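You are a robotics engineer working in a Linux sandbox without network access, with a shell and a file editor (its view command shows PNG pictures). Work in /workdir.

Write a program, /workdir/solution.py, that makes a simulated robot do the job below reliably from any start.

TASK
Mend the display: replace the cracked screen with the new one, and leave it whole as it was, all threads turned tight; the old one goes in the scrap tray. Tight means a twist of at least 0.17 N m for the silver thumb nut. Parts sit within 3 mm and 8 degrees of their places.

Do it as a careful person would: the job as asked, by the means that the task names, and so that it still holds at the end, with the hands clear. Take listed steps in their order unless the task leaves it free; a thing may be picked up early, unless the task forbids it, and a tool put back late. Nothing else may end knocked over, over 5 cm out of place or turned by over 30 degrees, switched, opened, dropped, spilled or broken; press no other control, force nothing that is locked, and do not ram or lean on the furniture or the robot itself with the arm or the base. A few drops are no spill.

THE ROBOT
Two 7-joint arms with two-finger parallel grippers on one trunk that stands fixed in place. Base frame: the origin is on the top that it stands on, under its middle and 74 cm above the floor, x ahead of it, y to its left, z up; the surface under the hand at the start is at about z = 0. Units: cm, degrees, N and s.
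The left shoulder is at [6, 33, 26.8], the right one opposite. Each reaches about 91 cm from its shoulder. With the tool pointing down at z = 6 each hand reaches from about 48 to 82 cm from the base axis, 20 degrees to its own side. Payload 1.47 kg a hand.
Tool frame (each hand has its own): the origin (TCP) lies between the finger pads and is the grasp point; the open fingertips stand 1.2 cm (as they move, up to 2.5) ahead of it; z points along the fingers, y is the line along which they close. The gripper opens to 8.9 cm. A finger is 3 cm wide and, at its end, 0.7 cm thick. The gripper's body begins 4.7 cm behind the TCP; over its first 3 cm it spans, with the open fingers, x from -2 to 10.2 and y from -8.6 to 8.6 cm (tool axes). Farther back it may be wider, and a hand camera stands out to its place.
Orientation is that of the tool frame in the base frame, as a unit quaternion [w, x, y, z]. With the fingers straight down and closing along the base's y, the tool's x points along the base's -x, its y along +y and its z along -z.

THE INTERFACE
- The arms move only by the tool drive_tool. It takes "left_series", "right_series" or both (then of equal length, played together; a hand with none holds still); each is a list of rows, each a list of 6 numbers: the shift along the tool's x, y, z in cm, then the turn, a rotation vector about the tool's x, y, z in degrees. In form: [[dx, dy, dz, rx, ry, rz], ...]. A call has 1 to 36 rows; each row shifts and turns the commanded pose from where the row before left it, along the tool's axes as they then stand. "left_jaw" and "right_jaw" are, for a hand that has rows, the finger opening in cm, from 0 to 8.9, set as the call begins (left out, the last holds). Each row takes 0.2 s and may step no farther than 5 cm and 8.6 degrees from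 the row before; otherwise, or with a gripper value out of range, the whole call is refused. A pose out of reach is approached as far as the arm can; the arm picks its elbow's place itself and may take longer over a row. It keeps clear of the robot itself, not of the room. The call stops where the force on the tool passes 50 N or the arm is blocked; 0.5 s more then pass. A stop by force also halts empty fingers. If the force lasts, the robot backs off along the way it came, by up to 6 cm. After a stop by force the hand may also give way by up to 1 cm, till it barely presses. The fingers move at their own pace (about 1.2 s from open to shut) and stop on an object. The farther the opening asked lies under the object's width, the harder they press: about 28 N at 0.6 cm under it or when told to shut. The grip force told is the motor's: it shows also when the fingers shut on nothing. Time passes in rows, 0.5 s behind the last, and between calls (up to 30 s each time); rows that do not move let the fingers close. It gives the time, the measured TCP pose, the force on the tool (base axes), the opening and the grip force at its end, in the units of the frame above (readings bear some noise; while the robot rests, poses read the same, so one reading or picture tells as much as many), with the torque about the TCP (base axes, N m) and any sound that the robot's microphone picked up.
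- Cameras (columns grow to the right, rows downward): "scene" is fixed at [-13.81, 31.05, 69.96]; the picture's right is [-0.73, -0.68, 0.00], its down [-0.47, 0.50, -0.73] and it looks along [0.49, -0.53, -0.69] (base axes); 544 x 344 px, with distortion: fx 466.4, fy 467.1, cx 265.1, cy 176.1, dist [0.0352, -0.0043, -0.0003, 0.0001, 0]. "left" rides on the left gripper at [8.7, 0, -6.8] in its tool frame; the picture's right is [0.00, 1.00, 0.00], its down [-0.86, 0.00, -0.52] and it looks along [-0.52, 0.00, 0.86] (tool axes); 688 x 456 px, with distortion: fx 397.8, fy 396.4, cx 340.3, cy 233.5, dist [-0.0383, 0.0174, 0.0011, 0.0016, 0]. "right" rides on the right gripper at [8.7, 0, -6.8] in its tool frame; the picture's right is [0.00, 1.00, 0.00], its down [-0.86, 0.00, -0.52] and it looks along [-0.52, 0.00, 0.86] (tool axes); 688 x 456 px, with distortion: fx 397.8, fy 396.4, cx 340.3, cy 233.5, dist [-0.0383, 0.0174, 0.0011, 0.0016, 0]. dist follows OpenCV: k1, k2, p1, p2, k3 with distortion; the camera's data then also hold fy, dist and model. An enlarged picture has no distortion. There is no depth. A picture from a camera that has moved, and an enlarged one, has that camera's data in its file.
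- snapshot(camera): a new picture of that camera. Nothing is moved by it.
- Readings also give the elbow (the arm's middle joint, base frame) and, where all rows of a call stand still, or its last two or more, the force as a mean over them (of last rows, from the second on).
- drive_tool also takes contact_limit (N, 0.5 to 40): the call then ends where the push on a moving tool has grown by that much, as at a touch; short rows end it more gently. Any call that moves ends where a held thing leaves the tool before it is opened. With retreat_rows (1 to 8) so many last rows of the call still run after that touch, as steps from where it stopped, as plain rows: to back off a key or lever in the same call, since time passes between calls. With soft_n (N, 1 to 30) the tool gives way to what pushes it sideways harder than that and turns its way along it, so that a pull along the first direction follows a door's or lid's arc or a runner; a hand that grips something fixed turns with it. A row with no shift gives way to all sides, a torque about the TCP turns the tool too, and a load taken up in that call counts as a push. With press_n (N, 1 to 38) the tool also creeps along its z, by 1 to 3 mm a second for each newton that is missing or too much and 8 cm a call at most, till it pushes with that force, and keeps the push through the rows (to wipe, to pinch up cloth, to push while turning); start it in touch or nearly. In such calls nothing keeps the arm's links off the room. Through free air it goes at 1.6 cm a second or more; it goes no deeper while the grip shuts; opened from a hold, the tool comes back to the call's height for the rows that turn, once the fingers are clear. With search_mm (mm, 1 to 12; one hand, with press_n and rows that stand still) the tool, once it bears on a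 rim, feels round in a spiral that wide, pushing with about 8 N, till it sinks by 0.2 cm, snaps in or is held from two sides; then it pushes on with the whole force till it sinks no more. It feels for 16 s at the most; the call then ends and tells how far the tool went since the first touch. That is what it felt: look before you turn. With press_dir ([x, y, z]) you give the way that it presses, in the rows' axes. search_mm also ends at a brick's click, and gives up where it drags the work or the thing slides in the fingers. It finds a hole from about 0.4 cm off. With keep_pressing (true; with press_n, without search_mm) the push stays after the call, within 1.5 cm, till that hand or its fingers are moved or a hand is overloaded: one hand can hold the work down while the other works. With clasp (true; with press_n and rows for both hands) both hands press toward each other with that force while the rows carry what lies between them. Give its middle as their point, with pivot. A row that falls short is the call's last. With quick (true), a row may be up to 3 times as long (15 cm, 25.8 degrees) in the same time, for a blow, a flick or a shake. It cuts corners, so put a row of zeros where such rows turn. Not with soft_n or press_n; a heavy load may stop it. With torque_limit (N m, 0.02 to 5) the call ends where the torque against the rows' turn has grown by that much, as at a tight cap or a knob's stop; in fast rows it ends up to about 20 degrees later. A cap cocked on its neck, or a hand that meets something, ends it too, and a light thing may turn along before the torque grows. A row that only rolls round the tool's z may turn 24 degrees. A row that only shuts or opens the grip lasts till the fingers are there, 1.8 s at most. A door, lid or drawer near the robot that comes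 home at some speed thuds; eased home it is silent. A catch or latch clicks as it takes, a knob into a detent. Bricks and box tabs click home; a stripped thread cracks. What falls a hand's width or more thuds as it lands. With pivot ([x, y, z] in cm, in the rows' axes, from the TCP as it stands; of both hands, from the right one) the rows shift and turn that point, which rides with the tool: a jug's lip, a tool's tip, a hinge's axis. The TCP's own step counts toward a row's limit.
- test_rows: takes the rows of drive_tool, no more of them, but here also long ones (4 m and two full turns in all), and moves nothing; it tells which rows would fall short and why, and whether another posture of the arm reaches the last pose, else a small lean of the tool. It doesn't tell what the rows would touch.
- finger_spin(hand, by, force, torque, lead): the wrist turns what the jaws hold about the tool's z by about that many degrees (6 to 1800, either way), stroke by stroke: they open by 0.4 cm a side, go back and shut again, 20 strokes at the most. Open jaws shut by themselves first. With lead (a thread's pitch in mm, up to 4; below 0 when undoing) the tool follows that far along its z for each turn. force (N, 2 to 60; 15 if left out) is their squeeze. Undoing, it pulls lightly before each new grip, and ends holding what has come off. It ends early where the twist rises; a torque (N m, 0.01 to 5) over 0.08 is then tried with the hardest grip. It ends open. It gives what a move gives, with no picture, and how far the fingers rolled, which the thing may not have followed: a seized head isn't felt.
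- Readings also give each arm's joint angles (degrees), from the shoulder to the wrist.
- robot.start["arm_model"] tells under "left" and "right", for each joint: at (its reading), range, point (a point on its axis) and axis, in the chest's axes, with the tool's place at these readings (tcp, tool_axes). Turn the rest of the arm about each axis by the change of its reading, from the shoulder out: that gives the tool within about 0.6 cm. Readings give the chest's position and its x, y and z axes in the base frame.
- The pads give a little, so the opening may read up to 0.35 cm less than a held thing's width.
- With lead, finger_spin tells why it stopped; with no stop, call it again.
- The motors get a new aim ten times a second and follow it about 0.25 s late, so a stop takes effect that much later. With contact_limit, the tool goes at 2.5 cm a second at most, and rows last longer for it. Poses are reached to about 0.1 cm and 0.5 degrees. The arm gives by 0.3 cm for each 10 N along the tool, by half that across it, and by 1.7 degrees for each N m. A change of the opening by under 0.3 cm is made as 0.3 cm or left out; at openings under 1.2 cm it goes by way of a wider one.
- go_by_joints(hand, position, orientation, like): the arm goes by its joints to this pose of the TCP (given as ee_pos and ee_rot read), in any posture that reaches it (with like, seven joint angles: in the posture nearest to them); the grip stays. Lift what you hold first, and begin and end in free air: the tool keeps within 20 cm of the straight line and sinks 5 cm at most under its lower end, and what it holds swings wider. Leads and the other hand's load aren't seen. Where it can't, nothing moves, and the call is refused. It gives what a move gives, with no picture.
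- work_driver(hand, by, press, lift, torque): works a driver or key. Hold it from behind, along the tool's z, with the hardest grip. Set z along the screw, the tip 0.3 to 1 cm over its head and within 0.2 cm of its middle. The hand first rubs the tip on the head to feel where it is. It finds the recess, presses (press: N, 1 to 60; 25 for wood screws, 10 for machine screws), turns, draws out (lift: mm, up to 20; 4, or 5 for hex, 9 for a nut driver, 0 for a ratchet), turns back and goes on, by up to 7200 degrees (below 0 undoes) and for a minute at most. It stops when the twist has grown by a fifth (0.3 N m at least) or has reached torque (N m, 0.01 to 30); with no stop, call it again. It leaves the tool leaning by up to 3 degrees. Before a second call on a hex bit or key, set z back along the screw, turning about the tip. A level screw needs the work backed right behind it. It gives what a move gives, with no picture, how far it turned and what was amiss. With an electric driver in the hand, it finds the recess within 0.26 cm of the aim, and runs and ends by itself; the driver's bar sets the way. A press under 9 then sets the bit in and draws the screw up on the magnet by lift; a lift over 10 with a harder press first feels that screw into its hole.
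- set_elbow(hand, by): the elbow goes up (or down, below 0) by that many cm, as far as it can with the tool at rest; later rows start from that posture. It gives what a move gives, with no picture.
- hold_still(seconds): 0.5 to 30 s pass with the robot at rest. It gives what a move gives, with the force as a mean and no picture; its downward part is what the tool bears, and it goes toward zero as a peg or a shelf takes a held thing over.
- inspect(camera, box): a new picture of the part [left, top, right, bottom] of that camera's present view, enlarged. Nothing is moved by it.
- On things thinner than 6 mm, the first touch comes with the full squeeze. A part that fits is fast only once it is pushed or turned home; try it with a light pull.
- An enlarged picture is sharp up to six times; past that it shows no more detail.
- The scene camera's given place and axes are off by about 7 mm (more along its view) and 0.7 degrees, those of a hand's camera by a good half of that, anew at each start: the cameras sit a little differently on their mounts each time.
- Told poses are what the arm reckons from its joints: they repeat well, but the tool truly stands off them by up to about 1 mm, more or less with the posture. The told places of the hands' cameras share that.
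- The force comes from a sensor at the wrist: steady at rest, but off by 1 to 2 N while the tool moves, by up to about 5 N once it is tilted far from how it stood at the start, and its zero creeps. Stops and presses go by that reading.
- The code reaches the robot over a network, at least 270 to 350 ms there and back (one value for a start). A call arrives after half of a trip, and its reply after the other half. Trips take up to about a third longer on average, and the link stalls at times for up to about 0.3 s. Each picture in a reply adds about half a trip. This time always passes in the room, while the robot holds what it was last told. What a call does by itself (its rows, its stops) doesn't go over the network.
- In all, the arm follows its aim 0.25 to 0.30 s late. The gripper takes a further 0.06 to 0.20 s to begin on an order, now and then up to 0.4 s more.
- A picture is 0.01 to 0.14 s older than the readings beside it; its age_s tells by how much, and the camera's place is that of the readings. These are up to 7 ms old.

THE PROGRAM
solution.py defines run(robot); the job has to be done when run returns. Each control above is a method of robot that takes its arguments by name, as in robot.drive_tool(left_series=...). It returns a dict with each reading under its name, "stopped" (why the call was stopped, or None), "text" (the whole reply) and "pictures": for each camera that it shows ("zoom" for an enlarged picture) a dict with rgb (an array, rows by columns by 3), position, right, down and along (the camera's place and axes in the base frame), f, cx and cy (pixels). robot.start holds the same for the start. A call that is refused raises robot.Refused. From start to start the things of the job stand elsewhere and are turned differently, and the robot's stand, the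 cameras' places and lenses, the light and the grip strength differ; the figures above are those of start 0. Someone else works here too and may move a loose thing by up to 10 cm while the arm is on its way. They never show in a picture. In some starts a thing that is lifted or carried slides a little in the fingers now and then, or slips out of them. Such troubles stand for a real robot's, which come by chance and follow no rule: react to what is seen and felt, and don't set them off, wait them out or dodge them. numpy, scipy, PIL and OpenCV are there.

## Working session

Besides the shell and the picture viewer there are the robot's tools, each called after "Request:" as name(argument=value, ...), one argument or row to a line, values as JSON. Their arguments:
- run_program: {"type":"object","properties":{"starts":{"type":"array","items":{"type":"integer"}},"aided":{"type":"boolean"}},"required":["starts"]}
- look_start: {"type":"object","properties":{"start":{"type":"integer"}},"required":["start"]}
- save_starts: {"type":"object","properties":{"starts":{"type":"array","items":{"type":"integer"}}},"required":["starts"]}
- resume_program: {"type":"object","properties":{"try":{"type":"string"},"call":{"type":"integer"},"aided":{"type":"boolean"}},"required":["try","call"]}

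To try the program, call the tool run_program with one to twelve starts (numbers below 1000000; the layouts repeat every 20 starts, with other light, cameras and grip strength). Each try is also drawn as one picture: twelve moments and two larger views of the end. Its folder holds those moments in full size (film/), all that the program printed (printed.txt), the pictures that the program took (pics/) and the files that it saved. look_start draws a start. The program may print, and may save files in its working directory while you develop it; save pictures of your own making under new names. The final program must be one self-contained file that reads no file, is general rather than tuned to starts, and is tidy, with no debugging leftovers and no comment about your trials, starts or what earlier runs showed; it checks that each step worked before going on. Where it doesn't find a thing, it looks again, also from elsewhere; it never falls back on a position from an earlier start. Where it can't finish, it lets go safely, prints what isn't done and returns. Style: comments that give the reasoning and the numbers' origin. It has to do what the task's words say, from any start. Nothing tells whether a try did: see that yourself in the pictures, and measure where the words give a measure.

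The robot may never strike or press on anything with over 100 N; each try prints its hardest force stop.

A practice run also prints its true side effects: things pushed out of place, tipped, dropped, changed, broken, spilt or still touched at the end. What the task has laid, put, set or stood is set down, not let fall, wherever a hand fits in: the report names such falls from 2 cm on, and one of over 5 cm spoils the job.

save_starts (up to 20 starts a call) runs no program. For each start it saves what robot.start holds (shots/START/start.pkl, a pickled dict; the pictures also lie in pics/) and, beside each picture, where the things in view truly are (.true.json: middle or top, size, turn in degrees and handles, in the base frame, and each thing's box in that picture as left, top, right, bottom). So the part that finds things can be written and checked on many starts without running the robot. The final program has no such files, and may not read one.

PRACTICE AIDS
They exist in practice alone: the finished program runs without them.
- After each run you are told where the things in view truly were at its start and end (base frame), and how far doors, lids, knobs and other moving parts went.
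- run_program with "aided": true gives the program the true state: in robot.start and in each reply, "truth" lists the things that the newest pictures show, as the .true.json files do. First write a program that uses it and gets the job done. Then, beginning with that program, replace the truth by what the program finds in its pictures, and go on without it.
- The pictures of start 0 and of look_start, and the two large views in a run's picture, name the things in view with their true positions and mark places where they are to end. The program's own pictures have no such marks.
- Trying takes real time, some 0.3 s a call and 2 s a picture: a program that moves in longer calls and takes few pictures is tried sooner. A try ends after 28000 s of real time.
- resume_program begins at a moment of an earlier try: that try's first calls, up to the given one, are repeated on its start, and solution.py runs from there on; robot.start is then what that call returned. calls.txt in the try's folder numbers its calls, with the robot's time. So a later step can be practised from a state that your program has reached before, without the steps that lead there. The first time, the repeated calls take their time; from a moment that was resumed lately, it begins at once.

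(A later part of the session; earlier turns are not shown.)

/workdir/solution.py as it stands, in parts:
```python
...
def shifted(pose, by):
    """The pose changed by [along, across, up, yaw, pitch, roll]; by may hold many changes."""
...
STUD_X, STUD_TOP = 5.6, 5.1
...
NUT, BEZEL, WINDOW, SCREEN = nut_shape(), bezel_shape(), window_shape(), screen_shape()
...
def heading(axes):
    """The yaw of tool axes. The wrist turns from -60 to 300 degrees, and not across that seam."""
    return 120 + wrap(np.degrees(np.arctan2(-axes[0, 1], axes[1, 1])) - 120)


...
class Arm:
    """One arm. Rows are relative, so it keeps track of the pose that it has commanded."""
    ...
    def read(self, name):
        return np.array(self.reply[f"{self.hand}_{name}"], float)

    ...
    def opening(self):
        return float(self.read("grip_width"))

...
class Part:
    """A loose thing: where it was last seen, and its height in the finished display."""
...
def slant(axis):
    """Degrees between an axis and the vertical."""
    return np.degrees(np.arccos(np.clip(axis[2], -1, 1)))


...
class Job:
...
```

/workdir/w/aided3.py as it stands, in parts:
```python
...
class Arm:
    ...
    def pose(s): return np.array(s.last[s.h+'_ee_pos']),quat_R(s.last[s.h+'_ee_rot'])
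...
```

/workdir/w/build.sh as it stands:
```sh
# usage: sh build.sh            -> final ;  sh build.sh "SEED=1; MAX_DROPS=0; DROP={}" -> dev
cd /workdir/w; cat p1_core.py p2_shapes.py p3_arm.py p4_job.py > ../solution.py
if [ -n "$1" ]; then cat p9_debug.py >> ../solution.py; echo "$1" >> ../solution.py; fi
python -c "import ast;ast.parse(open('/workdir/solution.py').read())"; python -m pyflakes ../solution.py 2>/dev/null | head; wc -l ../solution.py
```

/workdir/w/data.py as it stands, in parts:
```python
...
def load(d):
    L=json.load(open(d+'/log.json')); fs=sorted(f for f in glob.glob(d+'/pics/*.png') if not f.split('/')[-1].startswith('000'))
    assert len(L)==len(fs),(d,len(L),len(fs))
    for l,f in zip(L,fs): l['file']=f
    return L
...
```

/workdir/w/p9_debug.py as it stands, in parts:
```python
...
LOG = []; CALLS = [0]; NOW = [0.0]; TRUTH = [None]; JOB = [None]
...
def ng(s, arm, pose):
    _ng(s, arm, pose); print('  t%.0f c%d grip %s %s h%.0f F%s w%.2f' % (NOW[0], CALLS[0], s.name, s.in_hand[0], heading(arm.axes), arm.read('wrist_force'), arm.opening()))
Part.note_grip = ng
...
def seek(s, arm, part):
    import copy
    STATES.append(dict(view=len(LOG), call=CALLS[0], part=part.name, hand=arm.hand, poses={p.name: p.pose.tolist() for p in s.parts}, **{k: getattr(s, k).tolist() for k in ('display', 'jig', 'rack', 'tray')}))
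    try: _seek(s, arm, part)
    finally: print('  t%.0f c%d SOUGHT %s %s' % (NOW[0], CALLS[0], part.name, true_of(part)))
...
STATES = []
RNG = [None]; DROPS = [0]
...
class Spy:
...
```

Request:
run_program(
  starts=[0,6,8,9,12,16],
  aided=true,
)

```text
start 0: the program ran to its end; ended at 865 s after 406 calls; force stops 0; side effects: none; picture: runs/028_start0/film.png
truly, at the start (base frame, cm): new screen middle [25.5, 5.5, 1.6], turned -87.0 degrees; clear cover window middle [28.0, -14.0, 3.2], turned -90.0 degrees; black front bezel middle [28.0, -14.0, 3.8], turned -90.0 degrees; silver thumb nut middle [28.0, -8.4, 4.9], turned -90.0 degrees; silver thumb nut middle [28.0, -19.6, 4.9], turned -90.0 degrees; cracked screen middle [28.0, -14.0, 2.6], turned -90.0 degrees; scrap tray top [31.5, -34.0, 0.4], turned -90.0 degrees; scrap tray middle [31.5, -34.0, 1.1], turned -90.0 degrees; panel back case middle [28.0, -14.0, 2.9], turned -90.0 degrees; display leaflet middle [59.6, -19.3, 13.3], turned -95.0 degrees; yellow die spring middle [35.5, 22.5, 1.9], turned -90.0 degrees; black stop cap middle [41.5, 22.5, 0.9], turned -90.0 degrees; black stop cap middle [41.5, 29.0, 0.9], turned -90.0 degrees
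truly, at the end (base frame, cm): new screen middle [27.9, -14.0, 2.6], turned -90.0 degrees; clear cover window middle [27.9, -14.0, 3.2], turned -90.0 degrees; black front bezel middle [27.9, -14.0, 3.8], turned -90.0 degrees; silver thumb nut middle [28.0, -8.4, 4.9], turned -21.0 degrees; silver thumb nut middle [28.0, -19.6, 4.9], turned -147.0 degrees; cracked screen middle [31.4, -33.0, 0.8], turned 0.0 degrees; scrap tray top [31.5, -34.0, 0.4], turned -90.0 degrees; display leaflet middle [59.6, -19.3, 13.3], turned -95.0 degrees; panel back case middle [28.0, -14.0, 2.9], turned -90.0 degrees; scrap tray middle [31.5, -34.0, 1.1], turned -90.0 degrees
                                                                                                                                                                                                                                                                                                                                                                                                                                                                                                                                                                                                                                                                                                                                                                                                                                                                                                                                                                                                                                                                                                                                                                                                                                                                                                                                                                                                                                                                                                                                                                                                                                                                                                                                                                                                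                                                                                                                                                                                                                                                                                                                                                                                                                                                                                                                                                                                                                                                                                                                                                                                                  .

start 6: the program ran to its end; ended at 1306 s after 616 calls; force stops 0; side effects: none; picture: runs/028_start6/film.png
truly, at the start (base frame, cm): new screen middle [20.5, 5.5, 1.6], turned -87.0 degrees; clear cover window middle [23.0, -14.0, 3.2], turned -90.0 degrees; black front bezel middle [23.0, -14.0, 3.8], turned -90.0 degrees; silver thumb nut middle [23.0, -8.4, 4.9], turned -90.0 degrees; silver thumb nut middle [23.0, -19.6, 4.9], turned -90.0 degrees; cracked screen middle [23.0, -14.0, 2.6], turned -90.0 degrees; scrap tray top [26.5, -34.0, 0.4], turned -90.0 degrees; display leaflet middle [50.9, -8.3, 13.3], turned -96.0 degrees; scrap tray middle [26.5, -34.0, 1.1], turned -90.0 degrees; panel back case middle [23.0, -14.0, 2.9], turned -90.0 degrees; black stop cap middle [36.5, 22.5, 0.9], turned -90.0 degrees; pilot punch middle [23.9, 20.6, 1.8], turned -90.0 degrees
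truly, at the end (base frame, cm): 
                                                                                                                                                                                                                                                                                                                                                                                                                                                                                                                                                                                                                                                                                                                                                                                                                                                                                                                                                                                                                                                                                                                                                                                                                                                                                                                                                                                                                                                                                                                                                                                                                                                                                                                                                                                                                                                                                                                                                                                                                                                                                                                                                                                                                                                                                                                                                                                                                                                           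                                                                                                                                       .

start 8: the program ran to its end; ended at 1053 s after 491 calls; force stops 0; side effects: none; picture: runs/028_start8/film.png
truly, at the start (base frame, cm): new screen middle [20.5, -4.5, 1.6], turned -87.0 degrees; clear cover window middle [23.0, -24.0, 3.2], turned -90.0 degrees; black front bezel middle [23.0, -24.0, 3.8], turned -90.0 degrees; silver thumb nut middle [23.0, -18.4, 4.9], turned -90.0 degrees; silver thumb nut middle [23.0, -29.6, 4.9], turned -90.0 degrees; cracked screen middle [23.0, -24.0, 2.6], turned -90.0 degrees; scrap tray top [26.5, -44.0, 0.4], turned -90.0 degrees; display leaflet middle [48.5, -12.4, 13.3], turned -93.0 degrees; black stop cap middle [36.5, 12.5, 0.9], turned -90.0 degrees; yellow die spring middle [30.5, 12.5, 1.9], turned -90.0 degrees; pilot punch middle [23.9, 10.6, 1.8], turned -90.0 degrees; scrap tray middle [26.5, -44.0, 1.1], turned -90.0 degrees; panel back case middle [23.0, -24.0, 2.9], turned -90.0 degrees; square punch middle [23.9, 14.6, 1.8], turned -90.0 degrees; black stop cap middle [36.5, 19.0, 0.9], turned -90.0 degrees; yellow die spring middle [30.5, 19.0, 1.9], turned -90.0 degrees
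truly, at the end (base frame, cm): new screen middle [23.0, -23.9, 2.6], turned -91.0 degrees; clear cover window middle [23.0, -24.0, 3.2], turned -90.0 degrees; black front bezel middle [22.9, -24.0, 3.8], turned -90.0 degrees; silver thumb nut middle [23.1, -18.4, 4.9], turned 171.0 degrees; silver thumb nut middle [23.0, -29.6, 4.9], turned -99.0 degrees; cracked screen middle [26.7, -44.1, 0.8], turned 0.0 degrees; scrap tray top [26.5, -44.0, 0.4], turned -90.0 degrees; display leaflet middle [48.7, -12.4, 13.3], turned -94.0 degrees; panel back case middle [23.0, -24.0, 2.9], turned -90.0 degrees; yellow die spring middle [30.5, 12.5, 1.9], turned -90.0 degrees; black stop cap middle [36.5, 12.5, 0.9], turned -90.0 degrees; pilot punch middle [23.9, 10.6, 1.8], turned -90.0 degrees; square punch middle [23.9, 14.6, 1.8], turned -90.0 degrees
                                                                                                                                                                                                                                                                                                                                                                                                                                                                                                                                                                                                                                                                                                                                                                                                                                                                                                                                                                                                                                                                                                                                                                                                                                                                                                                                                                                                                                                                                                                                                                                                  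                                                                                                                                                                                                                                                                                                                                                                                                                                                                                                                                                                                                                                                                                                                                                                                                                                                                                                                                                                                                .

start 9: the program ran to its end; ended at 888 s after 387 calls; force stops 0; side effects: none; picture: runs/028_start9/film.png
truly, at the start (base frame, cm): new screen middle [20.5, 5.5, 1.6], turned -87.0 degrees; clear cover window middle [23.0, -14.0, 3.2], turned -90.0 degrees; black front bezel middle [23.0, -14.0, 3.8], turned -90.0 degrees; silver thumb nut middle [23.0, -8.4, 4.9], turned -90.0 degrees; silver thumb nut middle [23.0, -19.6, 4.9], turned -90.0 degrees; cracked screen middle [23.0, -14.0, 2.6], turned -90.0 degrees; scrap tray top [26.5, -34.0, 0.4], turned -90.0 degrees; scrap tray middle [26.5, -34.0, 1.1], turned -90.0 degrees; display leaflet middle [49.5, -25.3, 13.3], turned -94.0 degrees; panel back case middle [23.0, -14.0, 2.9], turned -90.0 degrees; black stop cap middle [36.5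, 22.5, 0.9], turned -90.0 degrees; yellow die spring middle [30.5, 22.5, 1.9], turned -90.0 degrees; pilot punch middle [23.9, 20.6, 1.8], turned -90.0 degrees; square punch middle [23.9, 24.6, 1.8], turned -90.0 degrees
truly, at the end (base frame, cm): new screen middle [23.0, -13.9, 2.6], turned -91.0 degrees; clear cover window middle [23.1, -14.0, 3.2], turned -90.0 degrees; black front bezel middle [23.1, -14.0, 3.8], turned -90.0 degrees; silver thumb nut middle [23.1, -8.4, 4.9], turned 80.0 degrees; silver thumb nut middle [23.0, -19.6, 4.9], turned -9.0 degrees; cracked screen middle [26.7, -33.8, 0.8], turned 0.0 degrees; scrap tray top [26.5, -34.0, 0.4], turned -90.0 degrees; display leaflet middle [49.5, -25.3, 13.3], turned -94.0 degrees; panel back case middle [23.0, -14.0, 2.9], turned -91.0 degrees; scrap tray middle [26.5, -34.0, 1.1], turned -90.0 degrees
                                                                                                                                                                                                                                                                                                                                                                                                                                                                                                                                                                                                                                                                                                                                                                                                                                                                                                                                                                                                                                                                                                                                                                                                                                                                                                                                                                                                                                                                                                                                                                     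                                                                                                                                                                                                                                                                                                                                                                                                                                                                                                                                                                                                                                                                                                                                                                                                                                                                                                                                                                                                                             .

start 12: the program ran to its end; ended at 1315 s after 608 calls; force stops 0; side effects: none; picture: runs/028_start12/film.png
truly, at the start (base frame, cm): clear cover window middle [23.0, -14.0, 3.2], turned -90.0 degrees; black front bezel middle [23.0, -14.0, 3.8], turned -90.0 degrees; silver thumb nut middle [23.0, -8.4, 4.9], turned -90.0 degrees; silver thumb nut middle [23.0, -19.6, 4.9], turned -90.0 degrees; cracked screen middle [23.0, -14.0, 2.6], turned -90.0 degrees; scrap tray top [26.5, -34.0, 0.4], turned -90.0 degrees; display leaflet middle [55.0, -20.7, 13.3], turned -90.0 degrees; scrap tray middle [26.5, -34.0, 1.1], turned -90.0 degrees; panel back case middle [23.0, -14.0, 2.9], turned -90.0 degrees; black stop cap middle [36.5, 22.5, 0.9], turned -90.0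 degrees
truly, at the end (base frame, cm): new screen middle [23.0, -14.0, 2.6], turned -91.0 degrees; clear cover window middle [23.0, -14.0, 3.2], turned -91.0 degrees; black front bezel middle [23.0, -14.0, 3.8], turned -91.0 degrees; silver thumb nut middle [23.1, -8.4, 4.9], turned 125.0 degrees; silver thumb nut middle [23.0, -19.6, 4.9], turned -9.0 degrees; cracked screen middle [26.8, -34.0, 0.8], turned 0.0 degrees; scrap tray top [26.5, -34.0, 0.4], turned -90.0 degrees; display leaflet middle [55.0, -20.7, 13.3], turned -90.0 degrees; panel back case middle [23.0, -14.0, 2.9], turned -90.0 degrees; scrap tray middle [26.5, -34.0, 1.1], turned -90.0 degrees
                                                                                                                                                                                                                                                                                                                                                                                                                                                                                                                                                                                                                                                                                                                                                                                                                                                                                                                                                                                                                                                                                                                                                                                                                                                                                                                                                                                                                                                                                                                                                                                                                                                                                                                                                                                         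                                                                                                                                                                                                                                                                                                                                                                                                                                                                                                                                                                                                                                                                                                                                                                                                         .

start 16: the program ran to its end; ended at 1071 s after 495 calls; force stops 0; side effects: none; picture: runs/028_start16/film.png
truly, at the start (base frame, cm): new screen middle [20.5, 5.5, 1.6], turned -87.0 degrees; clear cover window middle [23.0, -14.0, 3.2], turned -90.0 degrees; black front bezel middle [23.0, -14.0, 3.8], turned -90.0 degrees; silver thumb nut middle [23.0, -8.4, 4.9], turned -90.0 degrees; silver thumb nut middle [23.0, -19.6, 4.9], turned -90.0 degrees; cracked screen middle [23.0, -14.0, 2.6], turned -90.0 degrees; scrap tray top [26.5, -34.0, 0.4], turned -90.0 degrees; display leaflet middle [52.3, -17.4, 13.3], turned -82.0 degrees; scrap tray middle [26.5, -34.0, 1.1], turned -90.0 degrees; panel back case middle [23.0, -14.0, 2.9], turned -90.0 degrees; black stop cap middle [36.5, 22.5, 0.9], turned -90.0 degrees; yellow die spring middle [30.5, 22.5, 1.9], turned -90.0 degrees
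truly, at the end (base frame, cm): new screen middle [20.5, 5.5, 1.6], turned -87.0 degrees; clear cover window middle [23.0, -14.0, 3.2], turned -90.0 degrees; black front bezel middle [23.0, -14.0, 3.8], turned -90.0 degrees; silver thumb nut middle [31.2, -9.4, 0.8], turned 122.0 degrees; silver thumb nut middle [31.0, -19.9, 0.8], turned -125.0 degrees; cracked screen middle [23.0, -14.0, 2.6], turned -90.0 degrees; scrap tray top [26.5, -34.0, 0.4], turned -90.0 degrees; panel back case middle [23.0, -14.0, 2.9], turned -90.0 degrees; display leaflet middle [52.3, -17.4, 13.3], turned -82.0 degrees; yellow die spring middle [30.5, 22.5, 1.9], turned -90.0 degrees; black stop cap middle [36.5, 22.5, 0.9], turned -90.0 degrees; scrap tray middle [26.5, -34.0, 1.1], turned -90.0 degrees
                                                                                                                                                                                                                                                                                                                                                                                                                                                                                                                                                                                                                                                                                                                                                                                                                                                                                                                                                                                                                                                                                                                                                                                                                                                                                                                                                                                                                                                                                                                                                                                                                                                               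                                                                                                                                                                                                                                                                                                                                                                                                                                                                                                                                                                                                                                                                                                                                                                                                                                                                                                                                   .
```

```bash
cd /workdir/runs; cat > ../w/ev.sh <<'E'
for d in "$@"; do echo "== $d"; grep -E "DROPPED|trying again|SOUGHT|Stopped|mended|does not look|Trace|Error|REFUSED|real |stand_up|push" /workdir/runs/$d/printed.txt | sed -e 's/  */ /g' -e 's/; trying again//' | cut -c1-150; done
E
sh ../w/ev.sh 028_start*
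```

```text
== 028_start0
 DROPPED first nut at [ 27.99 -19.54 6.18 90.16 0.04 0. ]
first nut: dropped on purpose
 t180 c74 SOUGHT first nut EST [ 27.92 -19.54 5.57] yaw 90 tilt 0 TRUE [27.9, -19.6, 5.5] yaw 22.0 tilt 0
 DROPPED second nut at [35.55 -8.34 4.39 90.16 0. 0. ]
second nut: dropped on purpose
 t342 c143 SOUGHT second nut EST [35.44 -8.25 0.75] yaw 90 tilt 0 TRUE [35.5, -8.3, 0.8] yaw 11.0 tilt 0
 DROPPED first nut at [ 35.89 -19.81 1.3 90.18 -0. -0. ]
first nut: dropped on purpose
 t595 c280 SOUGHT first nut EST [ 35.78 -19.77 0.75] yaw 90 tilt 0 TRUE [35.8, -19.8, 0.8] yaw -120.0 tilt 0
The display is mended.
real 524 robot 864
== 028_start12
 DROPPED second nut at [23.03 -8.34 5.97 89.82 0. 0. ]
second nut: dropped on purpose
 t264 c103 SOUGHT second nut EST [23.09 -8.37 5.55] yaw 90 tilt 0 TRUE [23.0, -8.3, 5.5] yaw 20.0 tilt 0
 DROPPED second nut at [29.27 -8.43 5.37 89.82 0. 0. ]
second nut: dropped on purpose
 t457 c195 SOUGHT second nut EST [23.09 -8.45 5.57] yaw 90 tilt 0 TRUE [23.0, -8.4, 5.5] yaw 22.0 tilt 0
second nut: it slipped out of the fingers
 t627 c273 SOUGHT second nut EST [23.11 -8.48 5.55] yaw 90 tilt 0 TRUE [23.0, -8.4, 5.5] yaw 22.0 tilt 0
 DROPPED second nut at [26.64 -8.47 6.2 90.29 0. 0. ]
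second nut: dropped on purpose
 t1018 c463 SOUGHT second nut EST [27.2 -8.34 2.13] yaw -100 tilt 59 TRUE [33.8, -11.3, 1.1] yaw 176.0 tilt 90
second nut: the fingers did not close on it
 t1078 c490 SOUGHT second nut EST [ 33.9 -11.38 1.17] yaw -184 tilt 90 TRUE [33.8, -11.3, 1.1] yaw 176.0 tilt 90
 t1115 c509 stand_up second nut 
second nut: it had fallen over
 t1154 c527 SOUGHT second nut EST [30.65 -8.49 0.75] yaw 90 tilt 0 TRUE [30.5, -8.5, 0.8] yaw 158.0 tilt 0
The display is mended.
real 788 robot 1315
== 028_start16
 DROPPED first nut at [ 23.04 -19.61 6.65 89.96 0.05 -0. ]
first nut: dropped on purpose
 t182 c73 SOUGHT first nut EST [ 23.01 -19.7 5.54] yaw 90 tilt 0 TRUE [23.0, -19.6, 5.5] yaw 22.0 tilt 0
 DROPPED second nut at [28.85 -8.46 5.5 89.96 0. 0. ]
second nut: dropped on purpose
 t344 c141 SOUGHT second nut EST [28.35 -8.59 1.12] yaw -90 tilt 90 TRUE [28.3, -8.5, 1.1] yaw 90.0 tilt 90
 DROPPED second nut at [30.85 -8.49 1.3 83.04 0. 0. ]
second nut: dropped on purpose
 t403 c170 SOUGHT second nut EST [30.74 -8.81 1.11] yaw 183 tilt 77 TRUE [30.8, -8.5, 1.1] yaw 174.0 tilt 90
 t436 c186 stand_up second nut 
second nut: it had fallen over
 t479 c205 SOUGHT second nut EST [30.62 -8.56 0.76] yaw 133 tilt 179 TRUE [30.6, -8.5, 0.8] yaw 159.0 tilt 180
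 t509 c221 stand_up second nut 
second nut: it had fallen over
 t551 c241 SOUGHT second nut EST [31.19 -9.47 0.76] yaw 79 tilt 179 TRUE [31.2, -9.4, 0.8] yaw -142.0 tilt 180
second nut: it slipped out of the fingers
 t609 c267 SOUGHT second nut EST [31.06 -9.42 0.79] yaw 131 tilt 179 TRUE [31.0, -9.4, 0.8] yaw -142.0 tilt 180
 t641 c284 stand_up second nut 
second nut: it had fallen over
 t683 c304 SOUGHT second nut EST [31.16 -9.46 0.78] yaw 107 tilt 179 TRUE [31.1, -9.4, 0.8] yaw -141.0 tilt 180
 t715 c321 stand_up second nut 
second nut: it had fallen over
 t755 c339 SOUGHT second nut EST [31.13 -9.51 0.77] yaw -80 tilt 179 TRUE [31.1, -9.5, 0.8] yaw -143.0 tilt 180
 t785 c355 stand_up second nut 
second nut: it had fallen over
 t825 c374 SOUGHT second nut EST [31.26 -9.51 0.73] yaw 99 tilt 179 TRUE [31.2, -9.5, 0.8] yaw -61.0 tilt 180
 t855 c390 stand_up second nut 
second nut: it had fallen over
 t894 c408 SOUGHT second nut EST [31.11 -9.44 0.7 ] yaw 94 tilt 179 TRUE [31.1, -9.4, 0.8] yaw -14.0 tilt 180
 t925 c424 stand_up second nut 
second nut: it had fallen over
 t965 c443 SOUGHT second nut EST [31.4 -9.38 0.79] yaw 158 tilt 179 TRUE [31.4, -9.3, 0.8] yaw 78.0 tilt 180
 t997 c459 stand_up second nut 
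second nut: it had fallen over
 t1036 c477 SOUGHT second nut EST [31.17 -9.48 0.77] yaw 202 tilt 179 TRUE [31.2, -9.4, 0.8] yaw 123.0 tilt 180
 t1069 c494 stand_up second nut 
second nut: it had fallen over
Stopped: no attempt with the second nut worked. Not done: take off the nuts, the bezel and the window; put the cracked screen in the scrap tray; fit t
real 672 robot 1071
== 028_start6
 DROPPED first nut at [ 29.68 -19.49 5.39 90.11 0. 0. ]
first nut: dropped on purpose
 t492 c221 SOUGHT first nut EST [ 32.09 -16.76 0.77] yaw 211 tilt 179 TRUE [32.1, -16.8, 0.8] yaw -102.0 tilt 180
 DROPPED first nut at [ 31.17 -18.69 1.3 36.69 0. 0. ]
first nut: dropped on purpose
 t565 c255 SOUGHT first nut EST [ 30.67 -19.11 0.77] yaw 54 tilt 179 TRUE [30.6, -19.2, 0.8] yaw -25.0 tilt 180
 DROPPED first nut at [ 30.65 -19.44 1.3 3.34 0. 0. ]
first nut: dropped on purpose
 t637 c289 SOUGHT first nut EST [ 30.26 -19.41 0.74] yaw 116 tilt 179 TRUE [30.2, -19.5, 0.8] yaw 13.0 tilt 180
 t677 c309 stand_up first nut 
first nut: it had fallen over
 t718 c329 SOUGHT first nut EST [ 31.38 -20.34 0.76] yaw 115 tilt 179 TRUE [31.3, -20.4, 0.8] yaw 124.0 tilt 180
first nut: the fingers did not close on it
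 t787 c359 SOUGHT first nut EST [ 34.97 -15.3 0.75] yaw 182 tilt 179 TRUE [34.9, -15.3, 0.8] yaw 137.0 tilt 180
 t828 c379 stand_up first nut 
first nut: it had fallen over
 t871 c398 SOUGHT first nut EST [ 31.25 -20.32 0.76] yaw 54 tilt 180 TRUE [31.2, -20.4, 0.8] yaw -122.0 tilt 180
 t912 c418 stand_up first nut 
first nut: it had fallen over
 t950 c437 SOUGHT first nut EST [ 31.19 -20.34 0.74] yaw 122 tilt 179 TRUE [31.2, -20.4, 0.8] yaw -21.0 tilt 180
 t990 c457 stand_up first nut 
first nut: it had fallen over
 t1031 c477 SOUGHT first nut EST [ 31.17 -20.13 0.7 ] yaw 59 tilt 179 TRUE [31.1, -20.2, 0.8] yaw 40.0 tilt 180
 t1070 c497 stand_up first nut 
first nut: it had fallen over
 t1113 c517 SOUGHT first nut EST [ 31.19 -20.19 0.74] yaw 116 tilt 179 TRUE [31.1, -20.3, 0.8] yaw 116.0 tilt 180
 t1154 c537 stand_up first nut 
first nut: it had fallen over
 t1195 c557 SOUGHT first nut EST [ 31.3 -20.21 0.78] yaw 50 tilt 179
 t1229 c576 stand_up first nut 
first nut: it had fallen over
 t1269 c596 SOUGHT first nut EST [ 31.16 -20.11 0.73] yaw 83 tilt 179
 t1304 c615 stand_up first nut 
first nut: it had fallen over
Stopped: no attempt with the first nut worked. Not done: put on the nuts and tighten them.
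real 728 robot 1306
== 028_start8
 DROPPED second nut at [ 27.79 -18.22 5.5 90.08 0. 0. ]
second nut: dropped on purpose
 t299 c116 SOUGHT second nut EST [ 33.72 -18.03 0.75] yaw 90 tilt 0 TRUE [33.8, -18.2, 0.8] yaw 22.0 tilt 0
 DROPPED second nut at [ 23.73 -18.24 6.4 90.12 0. 0. ]
second nut: dropped on purpose
 t731 c332 SOUGHT second nut EST [ 24.37 -17.94 5.28] yaw 83 tilt 91 TRUE [24.4, -18.1, 5.3] yaw 82.0 tilt 90
 t772 c352 stand_up second nut 
second nut: it had fallen over
 t812 c372 SOUGHT second nut EST [ 30.8 -17.45 0.75] yaw 90 tilt 0 TRUE [30.8, -17.6, 0.8] yaw -12.0 tilt 0
 DROPPED second nut at [ 23.29 -18.19 6.4 90.19 0. 0. ]
second nut: dropped on purpose
 t880 c405 SOUGHT second nut EST [ 22.9 -18.24 5.56] yaw 90 tilt 0 TRUE [22.9, -18.4, 5.5] yaw -17.0 tilt 0
The display is mended.
real 605 robot 1053
== 028_start9
 DROPPED second nut at [28.32 -8.29 5.5 89.65 0. 0. ]
second nut: dropped on purpose
 t290 c108 SOUGHT second nut EST [28.64 -8.19 0.85] yaw 90 tilt 0 TRUE [28.6, -8.3, 0.8] yaw 15.0 tilt 0
 DROPPED second nut at [29.55 -8.32 2.7 34.26 0. 0. ]
second nut: dropped on purpose
 t355 c136 SOUGHT second nut EST [29.49 -8.2 0.75] yaw 90 tilt 0 TRUE [29.5, -8.3, 0.8] yaw 61.0 tilt 0
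 DROPPED second nut at [29.66 -8.24 2.7 36.32 0. 0. ]
second nut: dropped on purpose
 t415 c163 SOUGHT second nut EST [29.6 -8.15 0.75] yaw 90 tilt 0 TRUE [29.6, -8.3, 0.8] yaw 58.0 tilt 0
The display is mended.
real 505 robot 887
```

```bash
cd /workdir/runs; grep -n "" 028_start12/printed.txt | sed -n '/DROPPED second nut at .23.03/,/t627/p' | cut -c1-230; echo; grep -n "" 028_start16/printed.txt | sed -n '/t344 c141/,/t551/p' | cut -c1-200
```

```text
23:  DROPPED second nut at [23.03 -8.34  5.97 89.82  0.    0.  ]
24:second nut: dropped on purpose; trying again
25:    #12 seek TUMBLED_NUT [25.03  2.21  1.2  90.    0.    0.  ] q0.62 LOW
26:    #12 seek TUMBLED_NUT [23.12 -8.38  4.84 89.82  0.    0.  ] q0.98
27:    #12 seek TUMBLED_NUT [22.45 -8.    4.62 62.58  0.   28.07] q0.75 7s
28:    #15 seek TUMBLED_NUT [23.09 -8.37  4.8  76.97 -0.27  0.08] q0.97 3s
29:  t264 c103 SOUGHT second nut EST [23.09 -8.37  5.55] yaw 90 tilt 0 TRUE [23.0, -8.3, 5.5] yaw 20.0 tilt 0
30:    #16 recognise NUT [23.11 -8.35  4.8  89.82  0.    0.  ] q1.00
31:  t411 c170 grip second nut [-0.01  0.    3.81] h240 F[-0.7  0.1 -0.9] w1.28
32:  t413 c171 unscrew second nut 
33:  DROPPED second nut at [29.27 -8.43  5.37 89.82  0.    0.  ]
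34:second nut: dropped on purpose; trying again
35:    #19 seek TUMBLED_NUT [23.11 -8.22  4.2  90.    0.    0.  ] q0.65 LOW 2s
36:    #19 seek TUMBLED_NUT [23.14 -8.43  4.83 89.82  0.    0.  ] q0.96
37:    #19 seek TUMBLED_NUT [ 28.09  -7.19   2.03 -84.15   0.   102.23] q0.68 LOW 11s
38:    #22 seek TUMBLED_NUT [ 23.09  -8.45   4.82 135.32  -0.19   0.04] q0.97 2s
39:  t457 c195 SOUGHT second nut EST [23.09 -8.45  5.57] yaw 90 tilt 0 TRUE [23.0, -8.4, 5.5] yaw 22.0 tilt 0
40:    #23 recognise NUT [23.08 -8.44  4.82 89.82  0.    0.  ] q1.00
41:    !! t587 c254 stopped in row 2 (left hand): the held thing left the tool; the commanded pose is now the measured one
42:second nut: it slipped out of the fingers; trying again
43:    #26 seek TUMBLED_NUT [24.85  2.23  1.2  89.82  0.    0.  ] q0.67 LOW
44:    #26 seek TUMBLED_NUT [23.13 -8.49  4.81 89.82  0.    0.  ] q0.98
45:    #26 seek TUMBLED_NUT [22.48 -8.2   4.6  69.28  0.   25.8 ] q0.70 LOW 13s
46:    #29 seek TUMBLED_NUT [23.11 -8.48  4.8  96.24 -0.35  0.03] q0.98 3s
47:  t627 c273 SOUGHT second nut EST [23.11 -8.48  5.55] yaw 90 tilt 0 TRUE [23.0, -8.4, 5.5] yaw 22.0 tilt 0

39:  t344 c141 SOUGHT second nut EST [28.35 -8.59  1.12] yaw -90 tilt 90 TRUE [28.3, -8.5, 1.1] yaw 90.0 tilt 90
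40:  t354 c146 grip second nut [-0.06 -0.    1.97] h-0 F[ 0.  -0.7 -0.7] w2.21
41:  DROPPED second nut at [30.85 -8.49  1.3  83.04  0.    0.  ]
42:second nut: dropped on purpose; trying again
43:    #25 seek TUMBLED_NUT [42.72 -9.8   0.   83.03  0.    0.  ] q0.65 LOW
44:    #25 seek TUMBLED_NUT [23.29 -8.68  5.04 89.96  0.    0.  ] q0.17 LOW
45:    #25 seek TUMBLED_NUT [ 30.73  -9.53   1.   178.95   0.    77.54] q0.84 11s
46:    #28 seek TUMBLED_NUT [ 30.72  -9.54   0.94 182.55 -19.85  76.47] q0.81 4s
47:  t403 c170 SOUGHT second nut EST [30.74 -8.81  1.11] yaw 183 tilt 77 TRUE [30.8, -8.5, 1.1] yaw 174.0 tilt 90
48:  t417 c175 grip second nut [-0.36 -0.    2.6 ] h88 F[-0.3 -0.5 -0.5] w2.24
49:  t436 c186 stand_up second nut 
50:second nut: it had fallen over; trying again
51:    #31 seek TUMBLED_NUT [30.62 -8.52  0.    0.12  0.    0.  ] q0.81
52:    #31 seek TUMBLED_NUT [23.27 -8.61  5.   89.96  0.    0.  ] q0.20 LOW
53:    #31 seek TUMBLED_NUT [ 30.6   -8.54   1.53 128.71   0.   178.4 ] q0.93 12s
54:    #34 seek TUMBLED_NUT [ 30.61  -8.56   1.51 132.71   0.11 179.45] q0.94 3s
55:  t479 c205 SOUGHT second nut EST [30.62 -8.56  0.76] yaw 133 tilt 179 TRUE [30.6, -8.5, 0.8] yaw 159.0 tilt 180
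56:  t491 c210 grip second nut [0.66 0.   1.4 ] h30 F[ 0.4 -0.6  0. ] w2.38
57:  t509 c221 stand_up second nut 
58:second nut: it had fallen over; trying again
59:    #37 seek TUMBLED_NUT [ 31.22  -9.48   0.   100.06   0.     0.  ] q0.85
60:    #37 seek TUMBLED_NUT [23.29 -8.82  5.13 89.96  0.    0.  ] q0.20 LOW
61:    #37 seek TUMBLED_NUT [ 31.19  -9.48   1.57  97.43   0.   177.85] q0.93 13s
62:    #40 seek TUMBLED_NUT [ 31.19  -9.48   1.51  78.58  -0.88 179.64] q0.95 3s
63:  t551 c241 SOUGHT second nut EST [31.19 -9.47  0.76] yaw 79 tilt 179 TRUE [31.2, -9.4, 0.8] yaw -142.0 tilt 180
```

```bash
cd /workdir/w; python - <<'E'
s=open('p9_debug.py').read()
s=s.replace("poses={p.name: p.pose.tolist() for p in s.parts}, ","poses={p.name: p.pose.tolist() for p in s.parts}, parking={p.name: v.tolist() for p, v in getattr(s, 'parking', {}).items()}, slot_turned=bool(getattr(s, 'slot_turned', False)), ")
s=s.replace("""print('  t%.0f c%d grip %s %s h%.0f F%s w%.2f' % (NOW[0], CALLS[0], s.name, s.in_hand[0], heading(arm.axes), arm.read('wrist_force'), arm.opening()))""",
"""print('  t%.0f c%d grip %s %s h%.0f l%.0f F%s w%.2f' % (NOW[0], CALLS[0], s.name, s.in_hand[0], heading(arm.axes), np.degrees(np.arcsin(arm.axes[2, 0])), arm.read('wrist_force'), arm.opening()))""")
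s=s.replace("TQ = []\n","""_weight = Arm.weight
def weight(s):
    w = _weight(s); print('      weight %.2f z%.2f F%s' % (w, s.place[2], s.read('mean force'))); return w
Arm.weight = weight
_release = Job.release
def release(s, arm, part):
    if part.in_hand is not None and (slant(-arm.axes[:, 2]) > 3 or sys._getframe(1).f_code.co_name == 'stand_up'):
        print('      release at', arm.place, 'h%.0f l%.0f' % (heading(arm.axes), np.degrees(np.arcsin(arm.axes[2, 0]))), arm.ended, arm.read('wrist_force'))
    _release(s, arm, part)
Job.release = release
TQ = []
""",1)
open('p9_debug.py','w').write(s)
E
cat > resume.py <<'E'
# usage: python resume.py RUN state_index "python code using job, arm, part"  -> writes solution.py, prints the call to resume from
import sys, json, pickle, subprocess, numpy as np
name, i, code = sys.argv[1], int(sys.argv[2]), sys.argv[3]
j = json.load(open(f'/workdir/runs/{name}/log2.json')); st = j['states'][i]
start = pickle.load(open(f'/workdir/shots/{int(name.split("start")[1]) % 20}/start.pkl', 'rb'))
def plain(x): return {k: plain(v) for k, v in x.items()} if isinstance(x, dict) else np.asarray(x).tolist()
keep = {k: plain(start[k]) for k in ('arm_model', 'chest axes', 'chest position')}
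subprocess.run(['sh', '/workdir/w/build.sh', 'SEED=1; MAX_DROPS=0; DROP={}'])
open('/workdir/solution.py', 'a').write(f'''
ST, LENS, KEEP, CODE = {st!r}, {j['lens']!r}, {keep!r}, {code!r}
def run(robot):
    RNG[0] = np.random.default_rng(0); CALLS[0] = ST['call']
    spy = Spy(robot); spy.start = {{**KEEP, **robot.start}}
    if 'left_ee_pos' not in spy.start: spy.start = {{**KEEP, **robot.hold_still(seconds=0.5)}}
    job = Job(spy)
    for a in (job.left, job.right):
        e, t, l = LENS[a.hand]; a.lens.error = np.array(e); a.lens.table_tone = np.array(t) if t else None; a.lens.table_level = l
    for k in ('display', 'jig', 'rack', 'tray'): setattr(job, k, np.array(ST[k]))
    mk = lambda name, shape, seat, stud=0.0: Part(name, shape, np.array(ST['poses'][name]), seat, stud)
    job.nuts = [mk("first nut", NUT, 4.2, -STUD_X), mk("second nut", NUT, 4.2, STUD_X)]
    job.bezel, job.window, job.old, job.new = mk("bezel", BEZEL, 3.4), mk("window", WINDOW, 3.0), mk("cracked screen", SCREEN, 2.2), mk("new screen", SCREEN, 2.2)
    job.parts = [*job.nuts, job.bezel, job.window, job.old, job.new]
    job.parking = {{p: np.array(ST['parking'][p.name]) for p in job.parts if p.name in ST.get('parking', {{}})}} or {{n: shifted(job.display, [n.seat[0], -8, 0]) for n in job.nuts}}
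    job.slot_turned = ST.get('slot_turned', False); job.attempt = 1
    part = next(p for p in job.parts if p.name == ST['part']); arm = getattr(job, ST['hand'])
    try: exec(CODE, globals(), dict(job=job, arm=arm, part=part, robot=robot))
    except Exception: traceback.print_exc(file=sys.stdout)
    json.dump(dict(log=LOG, states=STATES, lens=LENS), open('log2.json', 'w')); print(' ' * 3100 + '.')
''')
print('resume', name, st['call'], st['part'])
E
python resume.py 028_start12 0 "
job.seek(arm, part)
job.lay(arm, part, job.parking[part])"
```

```text
1505 ../solution.py
resume 028_start12 90 second nut
```

Request:
resume_program(
  try="028_start12",
  call=90,
  aided=true,
)

```text
start 12: the program ran to its end; ended at 454 s after 98 calls; force stops 0; side effects: none; picture: runs/029_start12/film.png
truly, at the start (base frame, cm): clear cover window middle [23.0, -14.0, 3.2], turned -90.0 degrees; black front bezel middle [23.0, -14.0, 3.8], turned -90.0 degrees; silver thumb nut middle [23.0, -8.4, 4.9], turned -90.0 degrees; silver thumb nut middle [23.0, -19.6, 4.9], turned -90.0 degrees; cracked screen middle [23.0, -14.0, 2.6], turned -90.0 degrees; scrap tray top [26.5, -34.0, 0.4], turned -90.0 degrees; display leaflet middle [55.0, -20.7, 13.3], turned -90.0 degrees; scrap tray middle [26.5, -34.0, 1.1], turned -90.0 degrees; panel back case middle [23.0, -14.0, 2.9], turned -90.0 degrees; black stop cap middle [36.5, 22.5, 0.9], turned -90.0 degrees
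truly, at the end (base frame, cm): new screen middle [20.5, 5.5, 1.6], turned -87.0 degrees; clear cover window middle [27.1, -12.7, 3.9], turned -129.0 degrees; black front bezel middle [27.2, -12.7, 4.5], turned -129.0 degrees; silver thumb nut middle [31.0, -8.3, 5.4], turned -112.0 degrees; silver thumb nut middle [31.0, -19.7, 0.8], turned 23.0 degrees; cracked screen middle [27.0, -12.7, 3.4], turned -129.0 degrees; scrap tray top [26.5, -34.0, 0.4], turned -90.0 degrees; panel back case middle [27.0, -12.6, 3.6], turned -129.0 degrees; scrap tray middle [26.5, -34.0, 1.1], turned -90.0 degrees; display leaflet middle [55.0, -20.7, 13.3], turned -90.0 degrees; black stop cap middle [36.5, 22.5, 0.9], turned -90.0 degrees
                                                                                                                                                                                                                                                                                                                                                                                                                                                                                                                                                                                                                                                                                                                                                                                                                                                                                                                                                                                                                                                                                                                                                                                                                                                                                                                                                                                                                                                                                                                                                                                                                                                                                                                              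                                                                                                                                                                                                                                                                                                                                                                                                                                                                                                                                                                                                                                                                                                                                                                                                                                                                    .
```

```bash
cd /workdir/runs; cut -c1-200 029_start12/printed.txt | head -50
```

```text
    #2 seek TUMBLED_NUT [24.85  2.21  1.2  90.    0.    0.  ] q0.64 LOW
    #2 seek TUMBLED_NUT [23.11 -8.39  4.86 89.82  0.    0.  ] q0.98
    #2 seek TUMBLED_NUT [22.34 -7.91  4.6  61.01  0.   31.86] q0.75 9s
    #5 seek TUMBLED_NUT [23.1  -8.37  4.84 59.56 -0.3   0.3 ] q0.97 2s
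  t267 c103 SOUGHT second nut EST [23.1  -8.37  5.59] yaw 90 tilt 0 TRUE [23.0, -8.3, 5.5] yaw 20.0 tilt 0
    #6 recognise NUT [23.09 -8.4   4.84 89.82  0.    0.  ] q1.00
      weight 0.40 z7.76 F[-0.75  0.1  -0.4 ]
      weight 2.70 z8.09 F[-2.19  0.48 -2.7 ]
      weight 2.39 z8.16 F[-2.28  0.69 -2.39]
      weight 2.60 z8.23 F[-1.99 -0.01 -2.6 ]
      weight 2.72 z8.31 F[-2.02 -0.27 -2.72]
      weight 2.64 z8.39 F[-2.02 -0.09 -2.64]
      weight 2.05 z8.58 F[-2.03 -0.66 -2.05]
  t346 c140 grip second nut [0.02 0.   3.41] h240 l0 F[-1.8 -0.8 -2.9] w2.36
  t348 c141 unscrew second nut 
  t354 c145 lower second nut 4.78
    #7 recognise NUT [31.06 -7.67  0.   89.84  0.    0.  ] q0.00 LOW
    #10 seek TUMBLED_NUT [24.53  3.31  0.7  89.84  0.    0.  ] q0.65 LOW
    #10 seek TUMBLED_NUT [22.82 -8.63  4.19 89.82  0.    0.  ] q0.63 LOW
    #10 seek TUMBLED_NUT [ 24.03  -8.72   5.9   -2.73   0.   109.43] q0.59 LOW 11s
    #13 seek TUMBLED_NUT [24.73  3.22  0.6  82.51 17.13 19.82] q0.63 LOW 2s
    #16 seek TUMBLED_NUT [ 23.31  -9.28   3.64 116.69  22.33  19.47] q0.58 LOW 2s
    #19 seek TUMBLED_NUT [25.01  3.4   0.7  89.84  0.    0.  ] q0.70 LOW
    #19 seek TUMBLED_NUT [23.09 -8.49  4.13 89.82  0.    0.  ] q0.59 LOW
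    #19 seek TUMBLED_NUT [ 22.06 -11.57   4.65 -89.93   0.    67.44] q0.73 16s
    #22 seek TUMBLED_NUT [ 22.25 -12.01   4.02 -93.08   5.02  59.23] q0.74
  t453 c188 SOUGHT second nut EST [ 21.6  -12.01   4.4 ] yaw -93 tilt 59 TRUE [31.0, -8.3, 5.4] yaw -112.0 tilt 13
Traceback (most recent call last):
  File "solution.py", line 1523, in run
    try: exec(CODE, globals(), dict(job=job, arm=arm, part=part, robot=robot))
         ~~~~^^^^^^^^^^^^^^^^^^^^^^^^^^^^^^^^^^^^^^^^^^^^^^^^^^^^^^^^^^^^^^^^^
  File "<string>", line 3, in <module>
  File "solution.py", line 1422, in g
    r = f(self, *a, **k); print('  t%.0f c%d %s %s %s' % (NOW[0], CALLS[0], name, ' '.join(x.name for x in a if isinstance(x, Part)), show(self, r))); return r
  File "solution.py", line 1247, in lay
    self.confirm(arm, part, goal)
    ~~~~~~~~~~~~^^^^^^^^^^^^^^^^^
  File "solution.py", line 999, in confirm
    raise Trouble("it does not lie where it was put")
<run_path>.Trouble: it does not lie where it was put
                                                                                                                                                                                                        
```

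```bash
cd /workdir/w; sed -n '/t627/,/t7[0-9][0-9]/p' ../runs/028_start12/printed.txt | cut -c1-150 | head; for s in 0 16; do grep -A3 -m1 SOUGHT ../runs/028_start$s/printed.txt | cut -c1-150; done; python resume.py 028_start12 0 "
def show(tag):
    arm.look(); t = [t for t in TRUTH[0] if 'nut' in t['name'] and t['centre'][2] > 3] + [t for t in TRUTH[0] if 'case' in t['name']]
    print(tag, 'z%.2f' % arm.place[2], arm.read('wrist_force'), arm.read('wrist_torque'), 'w%.2f' % arm.opening(), [(x['centre'], x['yaw'], x.get('tilt')) for x in t])
job.let_go(arm, part)
part.pose = flat(23.09, -8.4, 4.82, 89.8)
job.find_nut(arm, part); show('hover')
stroke = job.begin_strokes(arm, part, -1); show('open')
arm.grip(part.width - SQUEEZE); show('grip')
z = arm.place[2]
for k in range(int(stroke / 45)):
    arm.spin(-45, 0); show('turn %d' % k)
    arm.move(arm.place + 0.3 * UP); arm.weight(); show('  lifted'); arm.move([*arm.place[:2], z])
"
```

```text
  t627 c273 SOUGHT second nut EST [23.11 -8.48  5.55] yaw 90 tilt 0 TRUE [23.0, -8.4, 5.5] yaw 22.0 tilt 0
    #30 recognise NUT [23.13 -8.51  4.8  89.82  0.    0.  ] q1.00
  t661 c290 grip second nut [0.02 0.   3.01] h240 F[-2.2 -0.7 -3.8] w2.36
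  t664 c291 unscrew second nut 
  t676 c295 lower second nut 0.16
    #31 recognise NUT [31.13 -8.48  0.   89.92  0.    0.  ] q1.00
  t678 c298 lay second nut 
    #32 find_studs STUDS [ 23.13 -14.07   0.    89.88   0.     0.  ] q0.98
  t688 c304 grip bezel [-0.    0.    1.53] h90 F[-0.9 -0.1  0.2] w6.00
  t699 c308 lower bezel -0.00
  t180 c74 SOUGHT first nut EST [ 27.92 -19.54   5.57] yaw 90 tilt 0 TRUE [27.9, -19.6, 5.5] yaw 22.0 tilt 0
    #14 recognise NUT [ 27.93 -19.56   4.82  90.16   0.     0.  ] q1.00
  t201 c86 grip first nut [-0.08 -0.    2.84] h240 F[ 0.7  0.9 -3.1] w2.35
  t204 c87 unscrew first nut 
  t182 c73 SOUGHT first nut EST [ 23.01 -19.7    5.54] yaw 90 tilt 0 TRUE [23.0, -19.6, 5.5] yaw 22.0 tilt 0
    #14 recognise NUT [ 23.04 -19.71   4.79  89.96   0.     0.  ] q1.00
  t204 c85 grip first nut [-0.    0.    2.96] h240 F[-0.1 -0.2 -0.3] w2.38
  t206 c86 unscrew first nut 
1505 ../solution.py
resume 028_start12 90 second nut
```

Request:
resume_program(
  try="028_start12",
  call=90,
  aided=true,
)

```text
start 12: the program ran to its end; ended at 240 s after 3 calls; force stops 0; side effects: none; picture: runs/030_start12/film.png
truly, at the start (base frame, cm): clear cover window middle [23.0, -14.0, 3.2], turned -90.0 degrees; black front bezel middle [23.0, -14.0, 3.8], turned -90.0 degrees; silver thumb nut middle [23.0, -8.4, 4.9], turned -90.0 degrees; silver thumb nut middle [23.0, -19.6, 4.9], turned -90.0 degrees; cracked screen middle [23.0, -14.0, 2.6], turned -90.0 degrees; scrap tray top [26.5, -34.0, 0.4], turned -90.0 degrees; display leaflet middle [55.0, -20.7, 13.3], turned -90.0 degrees; scrap tray middle [26.5, -34.0, 1.1], turned -90.0 degrees; panel back case middle [23.0, -14.0, 2.9], turned -90.0 degrees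; black stop cap middle [36.5, 22.5, 0.9], turned -90.0 degrees
truly, at the end (base frame, cm): new screen middle [20.5, 5.5, 1.6], turned -87.0 degrees; clear cover window middle [23.0, -13.9, 3.2], turned -90.0 degrees; black front bezel middle [23.0, -13.9, 3.8], turned -90.0 degrees; silver thumb nut middle [23.0, -8.3, 5.5], turned 20.0 degrees; silver thumb nut middle [31.0, -19.7, 0.8], turned 23.0 degrees; cracked screen middle [23.0, -13.9, 2.6], turned -90.0 degrees; scrap tray top [26.5, -34.0, 0.4], turned -90.0 degrees; panel back case middle [23.0, -13.9, 2.9], turned -90.0 degrees; scrap tray middle [26.5, -34.0, 1.1], turned -90.0 degrees; display leaflet middle [55.0, -20.7, 13.3], turned -90.0 degrees; black stop cap middle [36.5, 22.5, 0.9], turned -90.0 degrees
                                                                                                                                                                                                                                                                                                                                                                                                                                                                                                                                                                                                                                                                                                                                                                                                                                                                                                                                                                                                                                                                                                                                                                                                                                                                                                                                                                                                                                                                                                                                                                                                                                                                    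                                                                                                                                                                                                                                                                                                                                                                                                                                                                                                                                                                                                                                                                                                                                                                                                                                                                                                                              .
```

```bash
cd /workdir/runs; cut -c1-220 030_start12/printed.txt | head -50
```

```text
    #0 recognise NUT [23.11 -8.37  4.82 89.8   0.    0.  ] q1.00
Traceback (most recent call last):
  File "solution.py", line 1523, in run
    try: exec(CODE, globals(), dict(job=job, arm=arm, part=part, robot=robot))
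         ~~~~^^^^^^^^^^^^^^^^^^^^^^^^^^^^^^^^^^^^^^^^^^^^^^^^^^^^^^^^^^^^^^^^^
  File "<string>", line 7, in <module>
  File "<string>", line 3, in show
NameError: name 'arm' is not defined. Did you mean: 'Arm'?
                                                                                                                                                                                                                            
```

```bash
cd /workdir/w; sed -i 's/exec(CODE, globals(), dict(job=job, arm=arm, part=part, robot=robot))/exec(CODE, dict(globals(), job=job, arm=arm, part=part, robot=robot))/' resume.py; python resume.py 028_start12 0 "
def show(tag):
    arm.look(); t = [t for t in TRUTH[0] if 'nut' in t['name'] and t['centre'][2] > 3] + [t for t in TRUTH[0] if 'case' in t['name']]
    print(tag, 'z%.2f' % arm.place[2], arm.read('wrist_force'), arm.read('wrist_torque'), 'w%.2f' % arm.opening(), [(x['centre'], x['yaw'], x.get('tilt')) for x in t])
part.pose = flat(23.09, -8.4, 4.82, 89.8)
job.find_nut(arm, part); show('hover')
stroke = job.begin_strokes(arm, part, -1); show('open')
arm.grip(part.width - SQUEEZE); show('grip')
z = arm.place[2]
for k in range(int(stroke / 45)):
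    arm.spin(-45, 0); show('turn %d' % k)
    arm.move(arm.place + 0.3 * UP); arm.weight(); show('  lifted'); arm.move([*arm.place[:2], z])
"
```

```text
1505 ../solution.py
resume 028_start12 90 second nut
```

Request:
resume_program(
  try="028_start12",
  call=90,
  aided=true,
)

```text
start 12: the program ran to its end; ended at 281 s after 46 calls; force stops 0; side effects: rp nut0 is still touched; picture: runs/031_start12/film.png
truly, at the start (base frame, cm): clear cover window middle [23.0, -14.0, 3.2], turned -90.0 degrees; black front bezel middle [23.0, -14.0, 3.8], turned -90.0 degrees; silver thumb nut middle [23.0, -8.4, 4.9], turned -90.0 degrees; silver thumb nut middle [23.0, -19.6, 4.9], turned -90.0 degrees; cracked screen middle [23.0, -14.0, 2.6], turned -90.0 degrees; scrap tray top [26.5, -34.0, 0.4], turned -90.0 degrees; display leaflet middle [55.0, -20.7, 13.3], turned -90.0 degrees; scrap tray middle [26.5, -34.0, 1.1], turned -90.0 degrees; panel back case middle [23.0, -14.0, 2.9], turned -90.0 degrees; black stop cap middle [36.5, 22.5, 0.9], turned -90.0 degrees
truly, at the end (base frame, cm): new screen middle [20.5, 5.5, 1.6], turned -87.0 degrees; clear cover window middle [23.1, -14.0, 3.2], turned -90.0 degrees; black front bezel middle [23.1, -14.0, 3.8], turned -90.0 degrees; silver thumb nut middle [23.1, -8.4, 5.5], turned -109.0 degrees; silver thumb nut middle [31.0, -19.7, 0.8], turned 23.0 degrees; cracked screen middle [23.1, -14.0, 2.6], turned -90.0 degrees; scrap tray top [26.5, -34.0, 0.4], turned -90.0 degrees; panel back case middle [23.1, -14.0, 2.9], turned -90.0 degrees; scrap tray middle [26.5, -34.0, 1.1], turned -90.0 degrees; display leaflet middle [55.0, -20.7, 13.3], turned -90.0 degrees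; black stop cap middle [36.5, 22.5, 0.9], turned -90.0 degrees
                                                                                                                                                                                                                                                                                                                                                                                                                                                                                                                                                                                                                                                                                                                                                                                                                                                                                                                                                                                                                                                                                                                                                                                                                                                                                                                                                                                                                                                                                                                                                                                                                                                                                                                                                                                                                                                                                                                                                                                                                                                                                                                                                                                                                                                                                                                                                                                                                                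                                                                                                                                                                  .
```

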